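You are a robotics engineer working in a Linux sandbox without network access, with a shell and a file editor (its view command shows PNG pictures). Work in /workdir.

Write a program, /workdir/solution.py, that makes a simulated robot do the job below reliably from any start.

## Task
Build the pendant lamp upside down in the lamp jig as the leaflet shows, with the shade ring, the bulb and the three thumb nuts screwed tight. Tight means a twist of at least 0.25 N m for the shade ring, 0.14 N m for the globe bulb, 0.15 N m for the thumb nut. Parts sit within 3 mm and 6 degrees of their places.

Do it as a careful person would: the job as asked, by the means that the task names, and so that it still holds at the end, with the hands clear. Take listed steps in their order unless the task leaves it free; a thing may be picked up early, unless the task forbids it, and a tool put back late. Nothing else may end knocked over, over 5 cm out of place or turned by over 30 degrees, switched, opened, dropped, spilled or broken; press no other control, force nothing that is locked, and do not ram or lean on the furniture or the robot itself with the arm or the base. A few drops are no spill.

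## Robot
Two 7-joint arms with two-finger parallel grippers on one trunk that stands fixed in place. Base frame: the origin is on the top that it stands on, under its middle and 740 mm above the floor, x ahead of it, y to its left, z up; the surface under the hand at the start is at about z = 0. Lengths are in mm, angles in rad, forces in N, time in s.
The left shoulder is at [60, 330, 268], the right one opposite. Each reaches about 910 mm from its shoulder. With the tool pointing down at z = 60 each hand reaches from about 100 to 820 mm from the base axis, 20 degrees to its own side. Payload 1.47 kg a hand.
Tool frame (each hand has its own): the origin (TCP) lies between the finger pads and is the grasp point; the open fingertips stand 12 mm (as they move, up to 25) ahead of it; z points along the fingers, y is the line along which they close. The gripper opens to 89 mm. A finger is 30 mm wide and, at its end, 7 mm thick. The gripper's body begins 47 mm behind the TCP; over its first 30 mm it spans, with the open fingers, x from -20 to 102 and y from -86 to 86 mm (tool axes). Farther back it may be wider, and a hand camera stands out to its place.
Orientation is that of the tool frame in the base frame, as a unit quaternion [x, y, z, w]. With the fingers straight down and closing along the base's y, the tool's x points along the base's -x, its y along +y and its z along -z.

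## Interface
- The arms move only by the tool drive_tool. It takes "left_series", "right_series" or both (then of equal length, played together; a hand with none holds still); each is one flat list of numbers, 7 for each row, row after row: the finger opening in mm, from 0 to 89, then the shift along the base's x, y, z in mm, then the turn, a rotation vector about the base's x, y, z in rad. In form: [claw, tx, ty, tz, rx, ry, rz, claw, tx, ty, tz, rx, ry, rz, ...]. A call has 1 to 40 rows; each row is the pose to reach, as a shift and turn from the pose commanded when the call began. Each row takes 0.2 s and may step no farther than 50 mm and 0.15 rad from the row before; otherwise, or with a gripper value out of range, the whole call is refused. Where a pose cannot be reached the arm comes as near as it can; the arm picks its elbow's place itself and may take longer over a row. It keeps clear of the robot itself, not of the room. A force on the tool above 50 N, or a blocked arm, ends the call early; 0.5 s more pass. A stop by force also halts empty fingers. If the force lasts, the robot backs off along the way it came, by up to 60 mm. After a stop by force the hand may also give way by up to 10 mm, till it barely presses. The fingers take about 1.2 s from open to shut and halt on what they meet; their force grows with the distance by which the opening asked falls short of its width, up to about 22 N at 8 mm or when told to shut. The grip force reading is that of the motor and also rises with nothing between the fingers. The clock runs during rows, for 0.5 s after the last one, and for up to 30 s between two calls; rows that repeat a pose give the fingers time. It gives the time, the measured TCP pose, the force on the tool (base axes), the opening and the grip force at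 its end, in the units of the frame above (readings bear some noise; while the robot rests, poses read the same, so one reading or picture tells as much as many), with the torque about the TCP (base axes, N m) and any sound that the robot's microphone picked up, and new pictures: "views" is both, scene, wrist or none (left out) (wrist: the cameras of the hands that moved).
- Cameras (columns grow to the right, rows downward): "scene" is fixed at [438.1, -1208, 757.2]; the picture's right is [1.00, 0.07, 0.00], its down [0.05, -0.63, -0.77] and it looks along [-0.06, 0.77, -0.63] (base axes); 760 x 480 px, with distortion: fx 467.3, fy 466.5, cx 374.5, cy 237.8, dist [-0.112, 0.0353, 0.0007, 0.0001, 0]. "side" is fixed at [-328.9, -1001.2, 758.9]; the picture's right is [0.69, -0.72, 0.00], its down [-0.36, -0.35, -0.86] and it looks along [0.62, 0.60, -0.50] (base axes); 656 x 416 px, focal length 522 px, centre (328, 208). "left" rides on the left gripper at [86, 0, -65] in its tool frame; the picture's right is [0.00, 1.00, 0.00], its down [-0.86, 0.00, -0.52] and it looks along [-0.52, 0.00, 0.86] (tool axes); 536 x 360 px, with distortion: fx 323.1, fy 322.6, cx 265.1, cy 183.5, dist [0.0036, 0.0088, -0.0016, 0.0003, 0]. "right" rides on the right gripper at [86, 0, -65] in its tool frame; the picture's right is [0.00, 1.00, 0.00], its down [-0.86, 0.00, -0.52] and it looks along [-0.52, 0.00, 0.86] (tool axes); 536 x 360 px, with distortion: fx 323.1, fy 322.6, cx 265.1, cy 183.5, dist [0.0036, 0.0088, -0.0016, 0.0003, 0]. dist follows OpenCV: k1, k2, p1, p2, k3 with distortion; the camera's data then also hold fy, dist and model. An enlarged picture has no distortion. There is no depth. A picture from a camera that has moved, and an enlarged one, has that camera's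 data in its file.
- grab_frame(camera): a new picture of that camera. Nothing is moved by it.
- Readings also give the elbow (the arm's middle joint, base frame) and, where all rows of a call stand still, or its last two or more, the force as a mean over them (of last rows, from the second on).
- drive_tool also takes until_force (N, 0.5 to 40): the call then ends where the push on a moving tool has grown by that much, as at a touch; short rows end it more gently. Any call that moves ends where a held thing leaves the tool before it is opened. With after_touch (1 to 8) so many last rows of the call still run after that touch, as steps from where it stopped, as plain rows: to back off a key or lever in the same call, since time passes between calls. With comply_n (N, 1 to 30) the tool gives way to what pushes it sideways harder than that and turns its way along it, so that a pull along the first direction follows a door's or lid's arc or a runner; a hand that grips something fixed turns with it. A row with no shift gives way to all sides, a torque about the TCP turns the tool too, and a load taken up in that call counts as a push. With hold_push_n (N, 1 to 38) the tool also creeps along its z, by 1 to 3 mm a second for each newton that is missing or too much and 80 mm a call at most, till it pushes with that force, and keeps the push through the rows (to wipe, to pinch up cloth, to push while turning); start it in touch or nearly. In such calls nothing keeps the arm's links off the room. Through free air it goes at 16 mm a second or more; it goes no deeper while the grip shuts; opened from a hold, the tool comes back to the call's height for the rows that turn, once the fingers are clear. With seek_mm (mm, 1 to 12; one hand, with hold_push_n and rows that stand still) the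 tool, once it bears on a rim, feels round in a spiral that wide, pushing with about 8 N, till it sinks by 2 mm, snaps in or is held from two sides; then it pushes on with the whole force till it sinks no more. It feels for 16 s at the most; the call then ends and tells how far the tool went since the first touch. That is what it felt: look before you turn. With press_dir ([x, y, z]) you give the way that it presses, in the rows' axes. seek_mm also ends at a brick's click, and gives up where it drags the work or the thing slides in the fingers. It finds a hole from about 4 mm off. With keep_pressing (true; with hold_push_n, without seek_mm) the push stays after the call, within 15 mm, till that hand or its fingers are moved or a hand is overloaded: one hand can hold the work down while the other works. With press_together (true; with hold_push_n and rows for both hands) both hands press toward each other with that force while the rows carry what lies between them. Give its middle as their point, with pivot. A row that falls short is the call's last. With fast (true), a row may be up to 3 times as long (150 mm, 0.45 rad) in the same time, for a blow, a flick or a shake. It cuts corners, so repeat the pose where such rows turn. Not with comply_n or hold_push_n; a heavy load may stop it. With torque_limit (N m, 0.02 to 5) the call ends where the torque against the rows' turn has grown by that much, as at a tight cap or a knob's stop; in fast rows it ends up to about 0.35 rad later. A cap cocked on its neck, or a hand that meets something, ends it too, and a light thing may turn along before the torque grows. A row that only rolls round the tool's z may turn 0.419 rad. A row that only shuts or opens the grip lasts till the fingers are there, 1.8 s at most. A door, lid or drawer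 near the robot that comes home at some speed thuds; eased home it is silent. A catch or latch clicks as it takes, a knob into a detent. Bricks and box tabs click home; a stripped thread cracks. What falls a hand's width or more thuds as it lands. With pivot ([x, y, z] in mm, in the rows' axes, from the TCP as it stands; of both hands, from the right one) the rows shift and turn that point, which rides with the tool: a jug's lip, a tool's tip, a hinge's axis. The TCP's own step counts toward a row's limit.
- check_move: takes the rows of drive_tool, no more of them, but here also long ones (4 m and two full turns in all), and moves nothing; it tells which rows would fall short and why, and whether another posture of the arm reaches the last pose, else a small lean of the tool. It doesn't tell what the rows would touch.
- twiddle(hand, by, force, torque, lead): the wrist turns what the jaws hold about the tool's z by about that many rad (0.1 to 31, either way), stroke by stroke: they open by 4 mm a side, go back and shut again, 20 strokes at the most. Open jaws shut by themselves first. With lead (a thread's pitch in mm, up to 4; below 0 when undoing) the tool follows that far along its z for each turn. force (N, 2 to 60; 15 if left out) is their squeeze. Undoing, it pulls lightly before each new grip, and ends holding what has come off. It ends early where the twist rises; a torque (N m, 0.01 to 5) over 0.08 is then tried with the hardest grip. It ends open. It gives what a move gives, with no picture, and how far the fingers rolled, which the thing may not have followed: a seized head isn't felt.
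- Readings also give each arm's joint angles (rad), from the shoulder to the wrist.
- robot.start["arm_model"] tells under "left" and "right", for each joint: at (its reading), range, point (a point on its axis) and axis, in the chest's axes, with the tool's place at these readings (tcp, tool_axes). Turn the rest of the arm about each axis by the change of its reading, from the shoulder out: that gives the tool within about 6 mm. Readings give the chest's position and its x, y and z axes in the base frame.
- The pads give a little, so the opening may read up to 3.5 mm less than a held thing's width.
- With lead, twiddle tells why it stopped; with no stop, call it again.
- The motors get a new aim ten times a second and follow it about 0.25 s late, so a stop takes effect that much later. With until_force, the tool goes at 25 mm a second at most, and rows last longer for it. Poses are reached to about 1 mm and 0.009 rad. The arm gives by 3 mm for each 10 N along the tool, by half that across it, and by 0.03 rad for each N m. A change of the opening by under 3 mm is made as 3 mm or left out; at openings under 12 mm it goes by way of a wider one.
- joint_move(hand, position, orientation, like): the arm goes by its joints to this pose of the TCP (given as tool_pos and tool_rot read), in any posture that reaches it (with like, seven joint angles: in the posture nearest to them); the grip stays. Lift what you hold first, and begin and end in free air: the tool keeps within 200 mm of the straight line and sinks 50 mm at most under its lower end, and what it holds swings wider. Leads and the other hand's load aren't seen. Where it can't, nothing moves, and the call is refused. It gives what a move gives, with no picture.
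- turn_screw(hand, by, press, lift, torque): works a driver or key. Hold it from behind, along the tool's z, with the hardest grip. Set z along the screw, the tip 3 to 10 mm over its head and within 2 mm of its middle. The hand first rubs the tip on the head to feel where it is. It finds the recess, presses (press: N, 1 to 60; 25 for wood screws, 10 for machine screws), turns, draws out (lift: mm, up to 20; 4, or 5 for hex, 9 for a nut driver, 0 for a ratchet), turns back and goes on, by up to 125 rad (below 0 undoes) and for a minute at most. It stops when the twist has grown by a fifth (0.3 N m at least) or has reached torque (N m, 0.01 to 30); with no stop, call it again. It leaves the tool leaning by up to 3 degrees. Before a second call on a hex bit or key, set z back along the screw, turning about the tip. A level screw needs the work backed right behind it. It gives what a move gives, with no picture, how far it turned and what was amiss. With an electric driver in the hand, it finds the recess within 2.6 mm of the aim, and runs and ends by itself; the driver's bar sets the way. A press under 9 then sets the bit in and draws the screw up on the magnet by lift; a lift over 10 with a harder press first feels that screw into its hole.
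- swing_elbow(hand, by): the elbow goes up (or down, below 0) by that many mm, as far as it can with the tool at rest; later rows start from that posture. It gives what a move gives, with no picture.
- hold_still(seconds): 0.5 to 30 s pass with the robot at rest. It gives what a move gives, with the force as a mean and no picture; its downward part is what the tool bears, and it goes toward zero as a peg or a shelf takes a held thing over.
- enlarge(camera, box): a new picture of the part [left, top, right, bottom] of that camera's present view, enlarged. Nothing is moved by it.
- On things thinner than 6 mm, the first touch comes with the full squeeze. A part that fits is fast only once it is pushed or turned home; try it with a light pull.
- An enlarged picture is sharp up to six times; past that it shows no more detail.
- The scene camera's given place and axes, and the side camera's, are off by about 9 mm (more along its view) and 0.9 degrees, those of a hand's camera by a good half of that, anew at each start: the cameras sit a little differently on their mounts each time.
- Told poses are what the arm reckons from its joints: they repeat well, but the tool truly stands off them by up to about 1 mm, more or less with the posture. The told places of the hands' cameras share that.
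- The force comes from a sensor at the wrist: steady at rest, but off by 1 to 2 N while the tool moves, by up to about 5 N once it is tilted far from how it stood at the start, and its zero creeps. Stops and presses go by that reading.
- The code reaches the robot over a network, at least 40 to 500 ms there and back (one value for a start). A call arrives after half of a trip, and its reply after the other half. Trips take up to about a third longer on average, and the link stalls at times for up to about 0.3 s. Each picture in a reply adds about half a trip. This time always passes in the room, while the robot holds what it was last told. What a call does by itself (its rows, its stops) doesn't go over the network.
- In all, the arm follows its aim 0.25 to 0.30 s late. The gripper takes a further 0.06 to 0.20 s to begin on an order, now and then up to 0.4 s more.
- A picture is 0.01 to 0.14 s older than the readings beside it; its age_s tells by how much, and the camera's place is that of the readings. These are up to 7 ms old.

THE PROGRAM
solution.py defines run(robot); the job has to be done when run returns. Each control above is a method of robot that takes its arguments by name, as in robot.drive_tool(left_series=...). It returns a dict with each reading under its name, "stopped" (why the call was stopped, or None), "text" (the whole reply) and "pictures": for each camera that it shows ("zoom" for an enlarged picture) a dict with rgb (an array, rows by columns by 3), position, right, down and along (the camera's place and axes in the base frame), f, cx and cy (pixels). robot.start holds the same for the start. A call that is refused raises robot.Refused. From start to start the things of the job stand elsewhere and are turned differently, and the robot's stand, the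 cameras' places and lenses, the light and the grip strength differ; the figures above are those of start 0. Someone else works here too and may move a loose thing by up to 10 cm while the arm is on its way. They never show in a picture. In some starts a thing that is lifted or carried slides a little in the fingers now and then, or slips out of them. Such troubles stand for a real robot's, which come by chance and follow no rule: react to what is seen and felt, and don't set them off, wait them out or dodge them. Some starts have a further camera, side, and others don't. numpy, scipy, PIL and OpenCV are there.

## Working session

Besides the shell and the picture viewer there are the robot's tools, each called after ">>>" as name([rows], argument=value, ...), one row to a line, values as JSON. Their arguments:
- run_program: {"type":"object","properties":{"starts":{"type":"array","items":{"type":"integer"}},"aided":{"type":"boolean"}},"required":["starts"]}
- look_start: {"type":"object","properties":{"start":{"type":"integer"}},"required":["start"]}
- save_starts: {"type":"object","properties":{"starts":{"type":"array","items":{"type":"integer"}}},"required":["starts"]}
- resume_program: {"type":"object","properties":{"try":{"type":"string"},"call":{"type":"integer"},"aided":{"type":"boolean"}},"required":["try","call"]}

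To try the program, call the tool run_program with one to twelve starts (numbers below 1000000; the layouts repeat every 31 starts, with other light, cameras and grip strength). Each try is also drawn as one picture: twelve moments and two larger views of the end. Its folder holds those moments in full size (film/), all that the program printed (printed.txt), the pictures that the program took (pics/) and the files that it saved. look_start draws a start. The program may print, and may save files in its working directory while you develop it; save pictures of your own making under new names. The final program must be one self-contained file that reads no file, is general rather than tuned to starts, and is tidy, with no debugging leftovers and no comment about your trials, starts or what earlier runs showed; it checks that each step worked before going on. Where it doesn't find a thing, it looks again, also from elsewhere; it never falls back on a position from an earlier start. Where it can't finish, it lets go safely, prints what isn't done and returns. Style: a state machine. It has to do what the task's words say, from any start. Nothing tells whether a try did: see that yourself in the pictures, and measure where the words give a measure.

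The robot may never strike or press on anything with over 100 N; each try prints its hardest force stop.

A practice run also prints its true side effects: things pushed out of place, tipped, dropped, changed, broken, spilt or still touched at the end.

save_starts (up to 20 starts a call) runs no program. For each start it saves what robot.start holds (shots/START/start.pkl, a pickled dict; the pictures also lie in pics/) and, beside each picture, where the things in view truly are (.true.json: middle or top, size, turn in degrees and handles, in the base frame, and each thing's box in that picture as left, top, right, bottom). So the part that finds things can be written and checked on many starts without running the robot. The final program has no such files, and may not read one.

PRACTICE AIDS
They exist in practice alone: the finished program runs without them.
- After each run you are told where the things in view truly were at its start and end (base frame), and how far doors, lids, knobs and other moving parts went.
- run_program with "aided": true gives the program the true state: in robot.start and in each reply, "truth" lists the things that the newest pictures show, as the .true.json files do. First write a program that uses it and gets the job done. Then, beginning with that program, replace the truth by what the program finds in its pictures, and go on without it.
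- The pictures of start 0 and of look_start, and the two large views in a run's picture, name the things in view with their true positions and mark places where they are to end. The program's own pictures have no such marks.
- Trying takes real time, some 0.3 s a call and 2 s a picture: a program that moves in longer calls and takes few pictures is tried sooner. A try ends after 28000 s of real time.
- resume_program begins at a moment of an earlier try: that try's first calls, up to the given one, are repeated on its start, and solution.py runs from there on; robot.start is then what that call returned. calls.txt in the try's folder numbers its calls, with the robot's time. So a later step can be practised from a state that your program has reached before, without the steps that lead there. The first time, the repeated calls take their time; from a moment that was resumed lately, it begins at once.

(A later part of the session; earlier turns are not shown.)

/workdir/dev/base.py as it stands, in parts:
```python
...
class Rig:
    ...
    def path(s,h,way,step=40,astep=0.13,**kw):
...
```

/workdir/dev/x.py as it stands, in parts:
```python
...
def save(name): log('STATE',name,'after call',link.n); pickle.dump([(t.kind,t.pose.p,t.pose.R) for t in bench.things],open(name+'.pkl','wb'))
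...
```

View /workdir/runs/041_start69722/film.png

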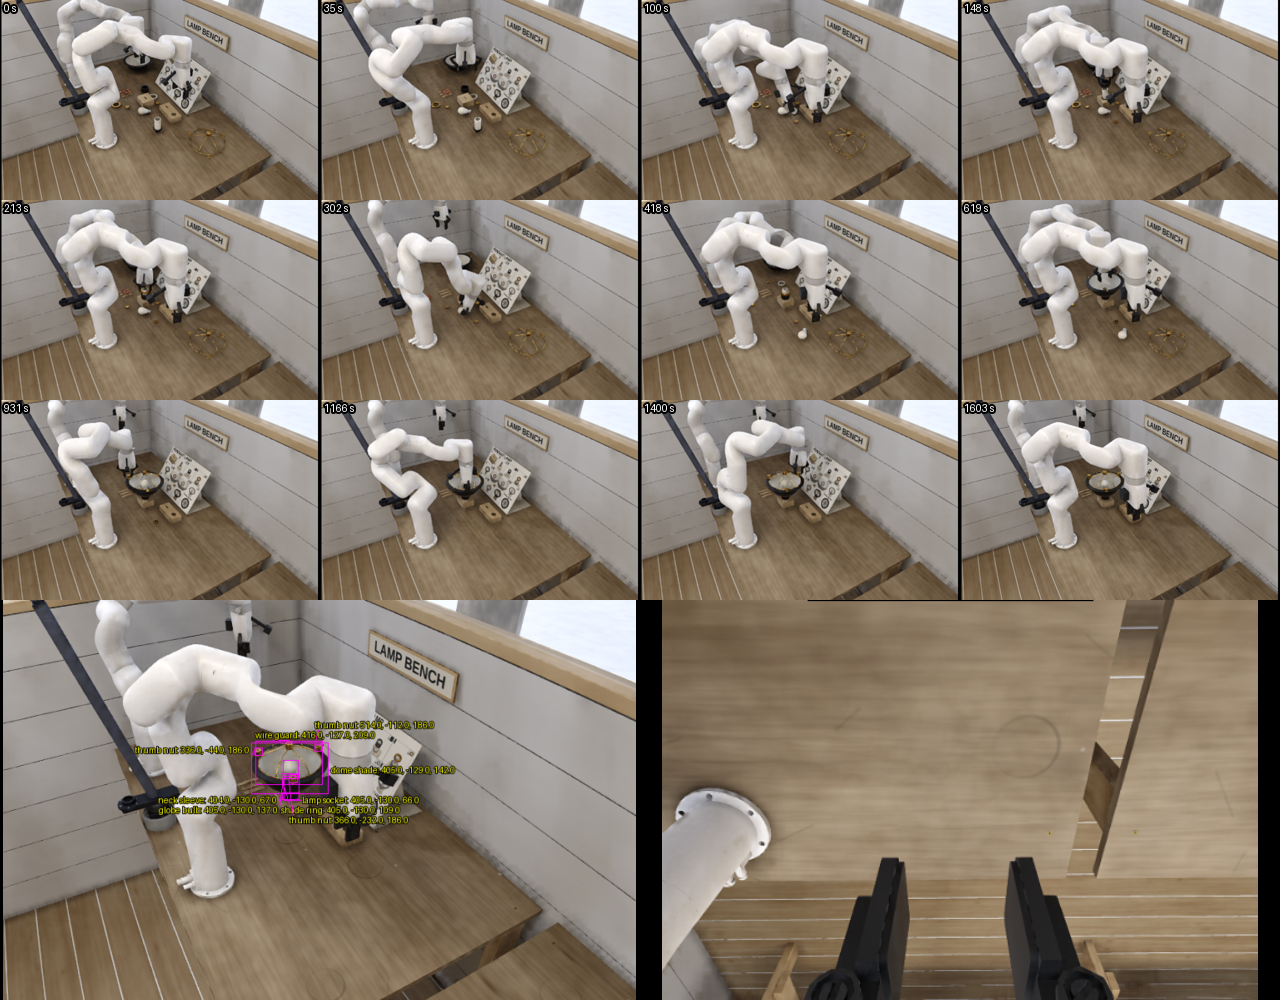

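View /workdir/pics/last.png

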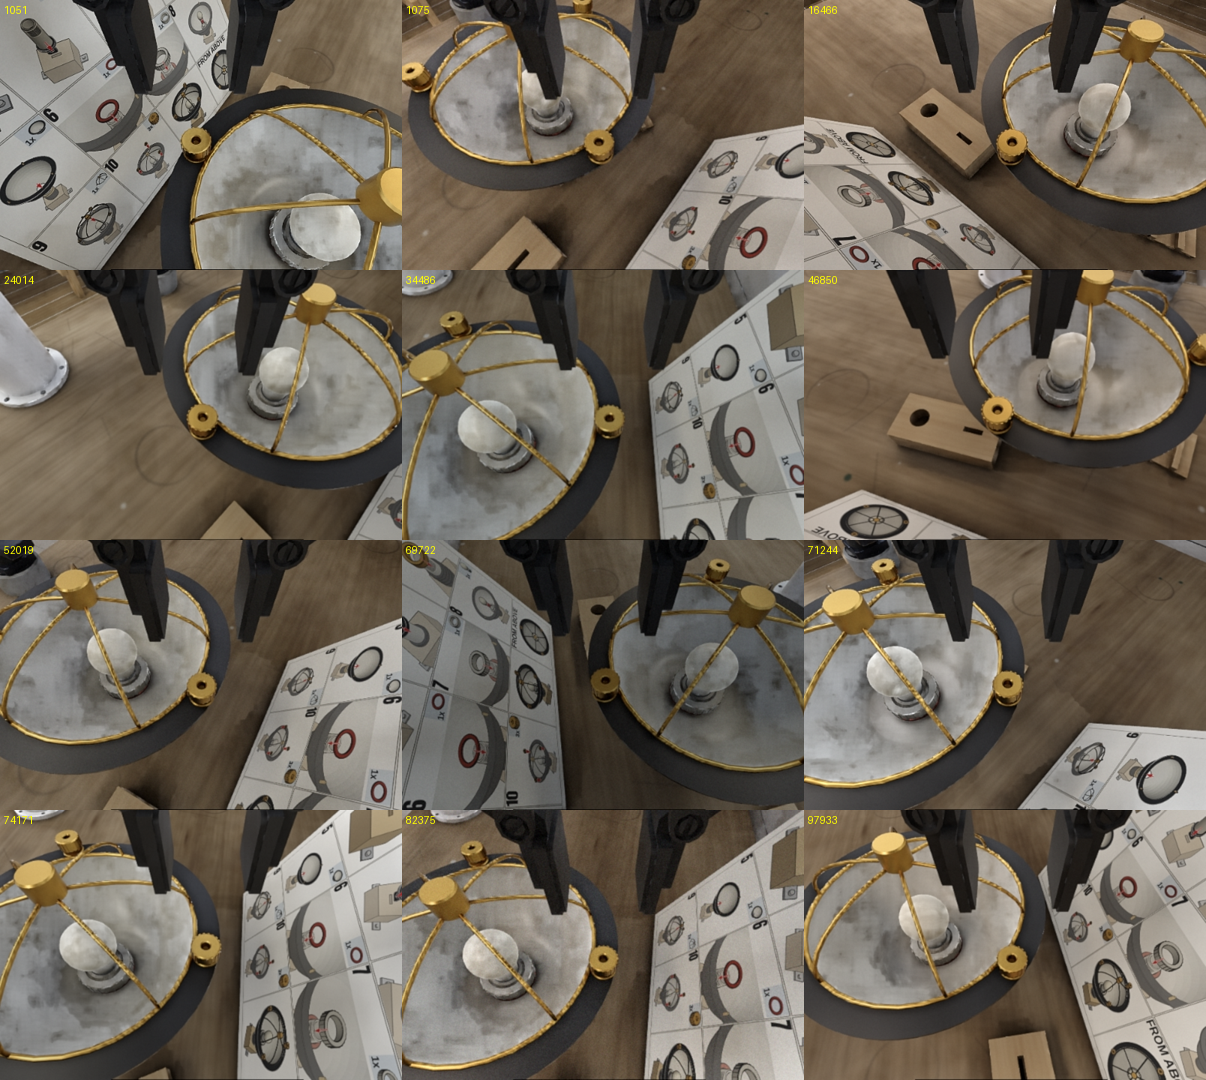

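```bash
cd /workdir; python3 - <<'EOF'
import glob,os
from PIL import Image, ImageDraw
for s in (69722,97933):
    fs=sorted([f for f in glob.glob(f'/workdir/runs/041_start{s}/pics/*.png') if '/000_' not in f],key=lambda f:int(os.path.basename(f).split('_')[0]))
    fs=fs[24:60]
    W=Image.new('RGB',(268*6,180*6))
    for k,f in enumerate(fs):
        im=Image.open(f).convert('RGB').rotate(180).resize((268,180)); ImageDraw.Draw(im).text((3,3),os.path.basename(f),fill=(255,255,0)); W.paste(im,(k%6*268,k//6*180))
    W.save(f'/workdir/pics/collar_{s}.png')
EOF
```

```text
(no output)
```

View /workdir/pics/collar_69722.png

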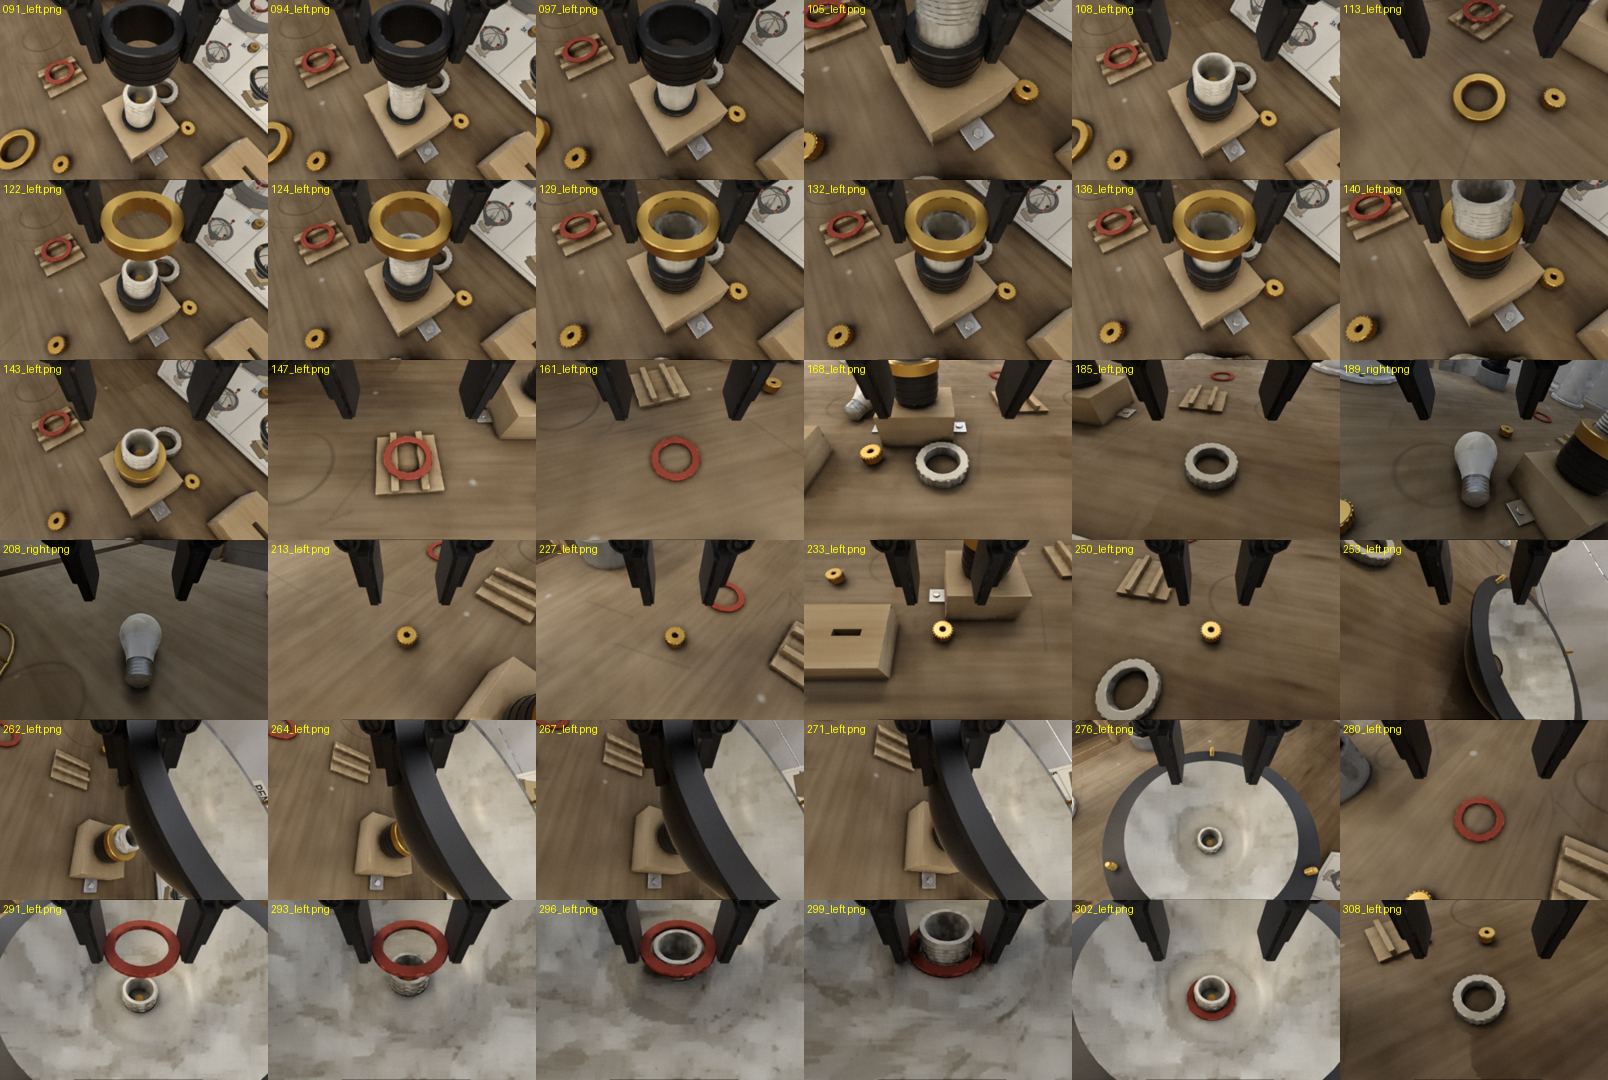

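View /workdir/pics/collar_97933.png

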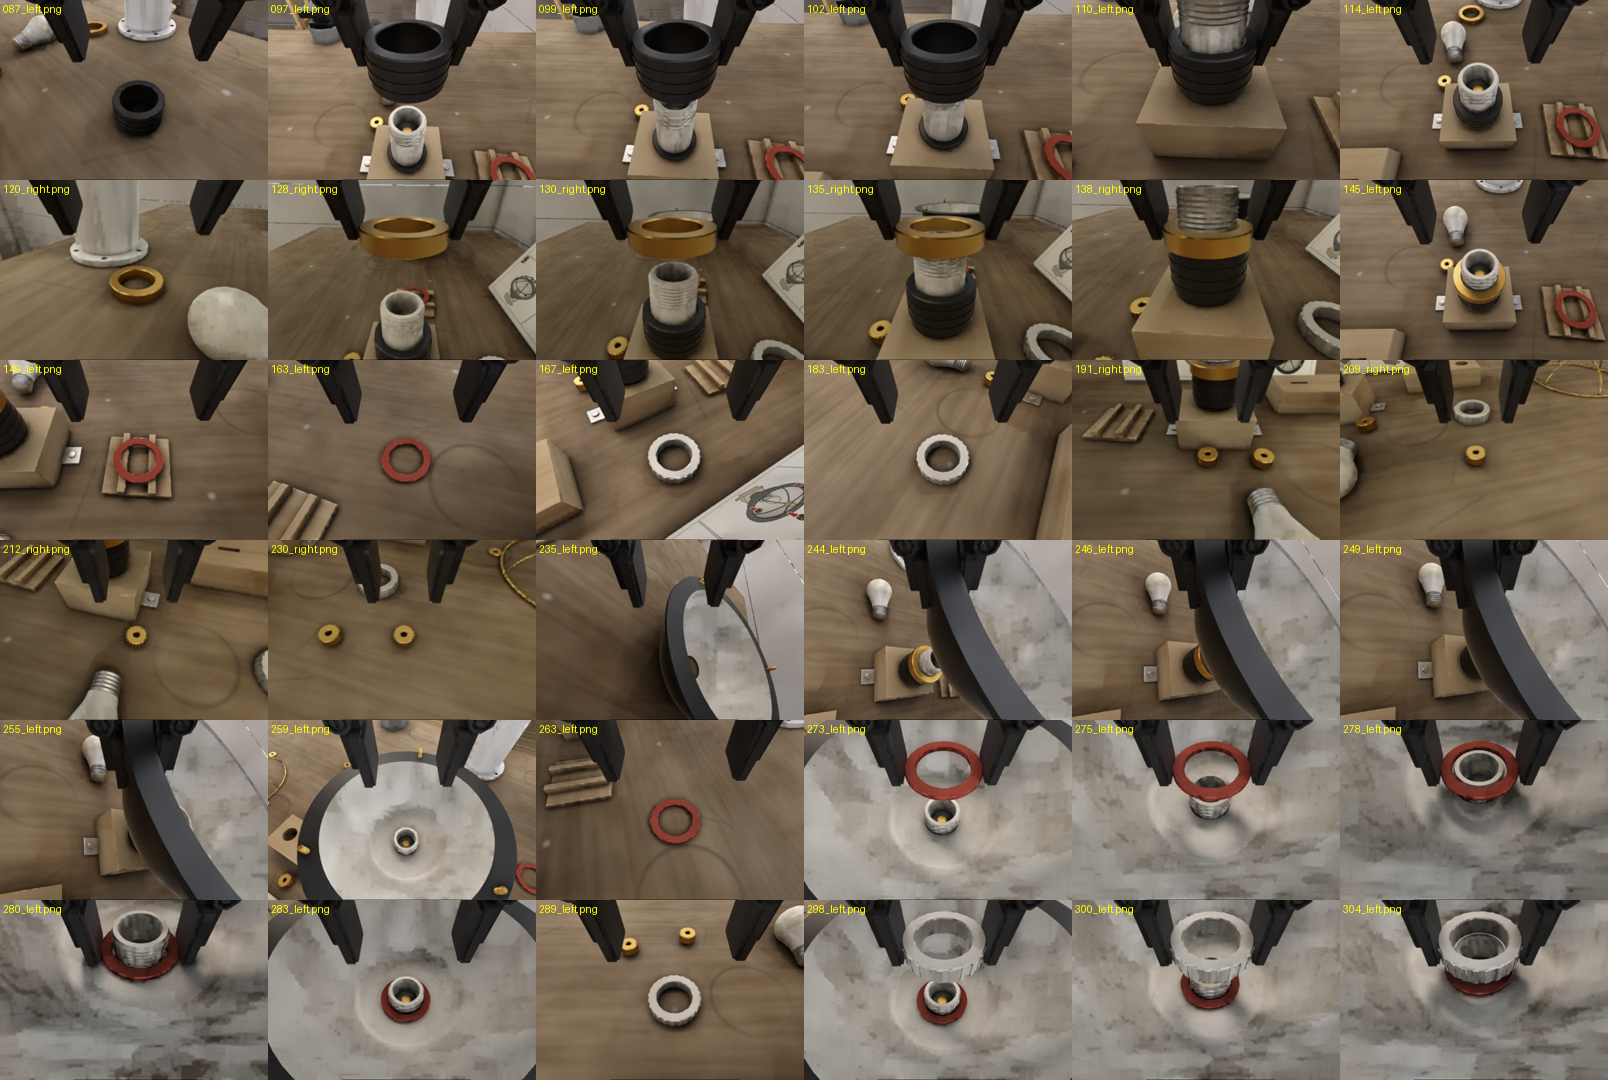

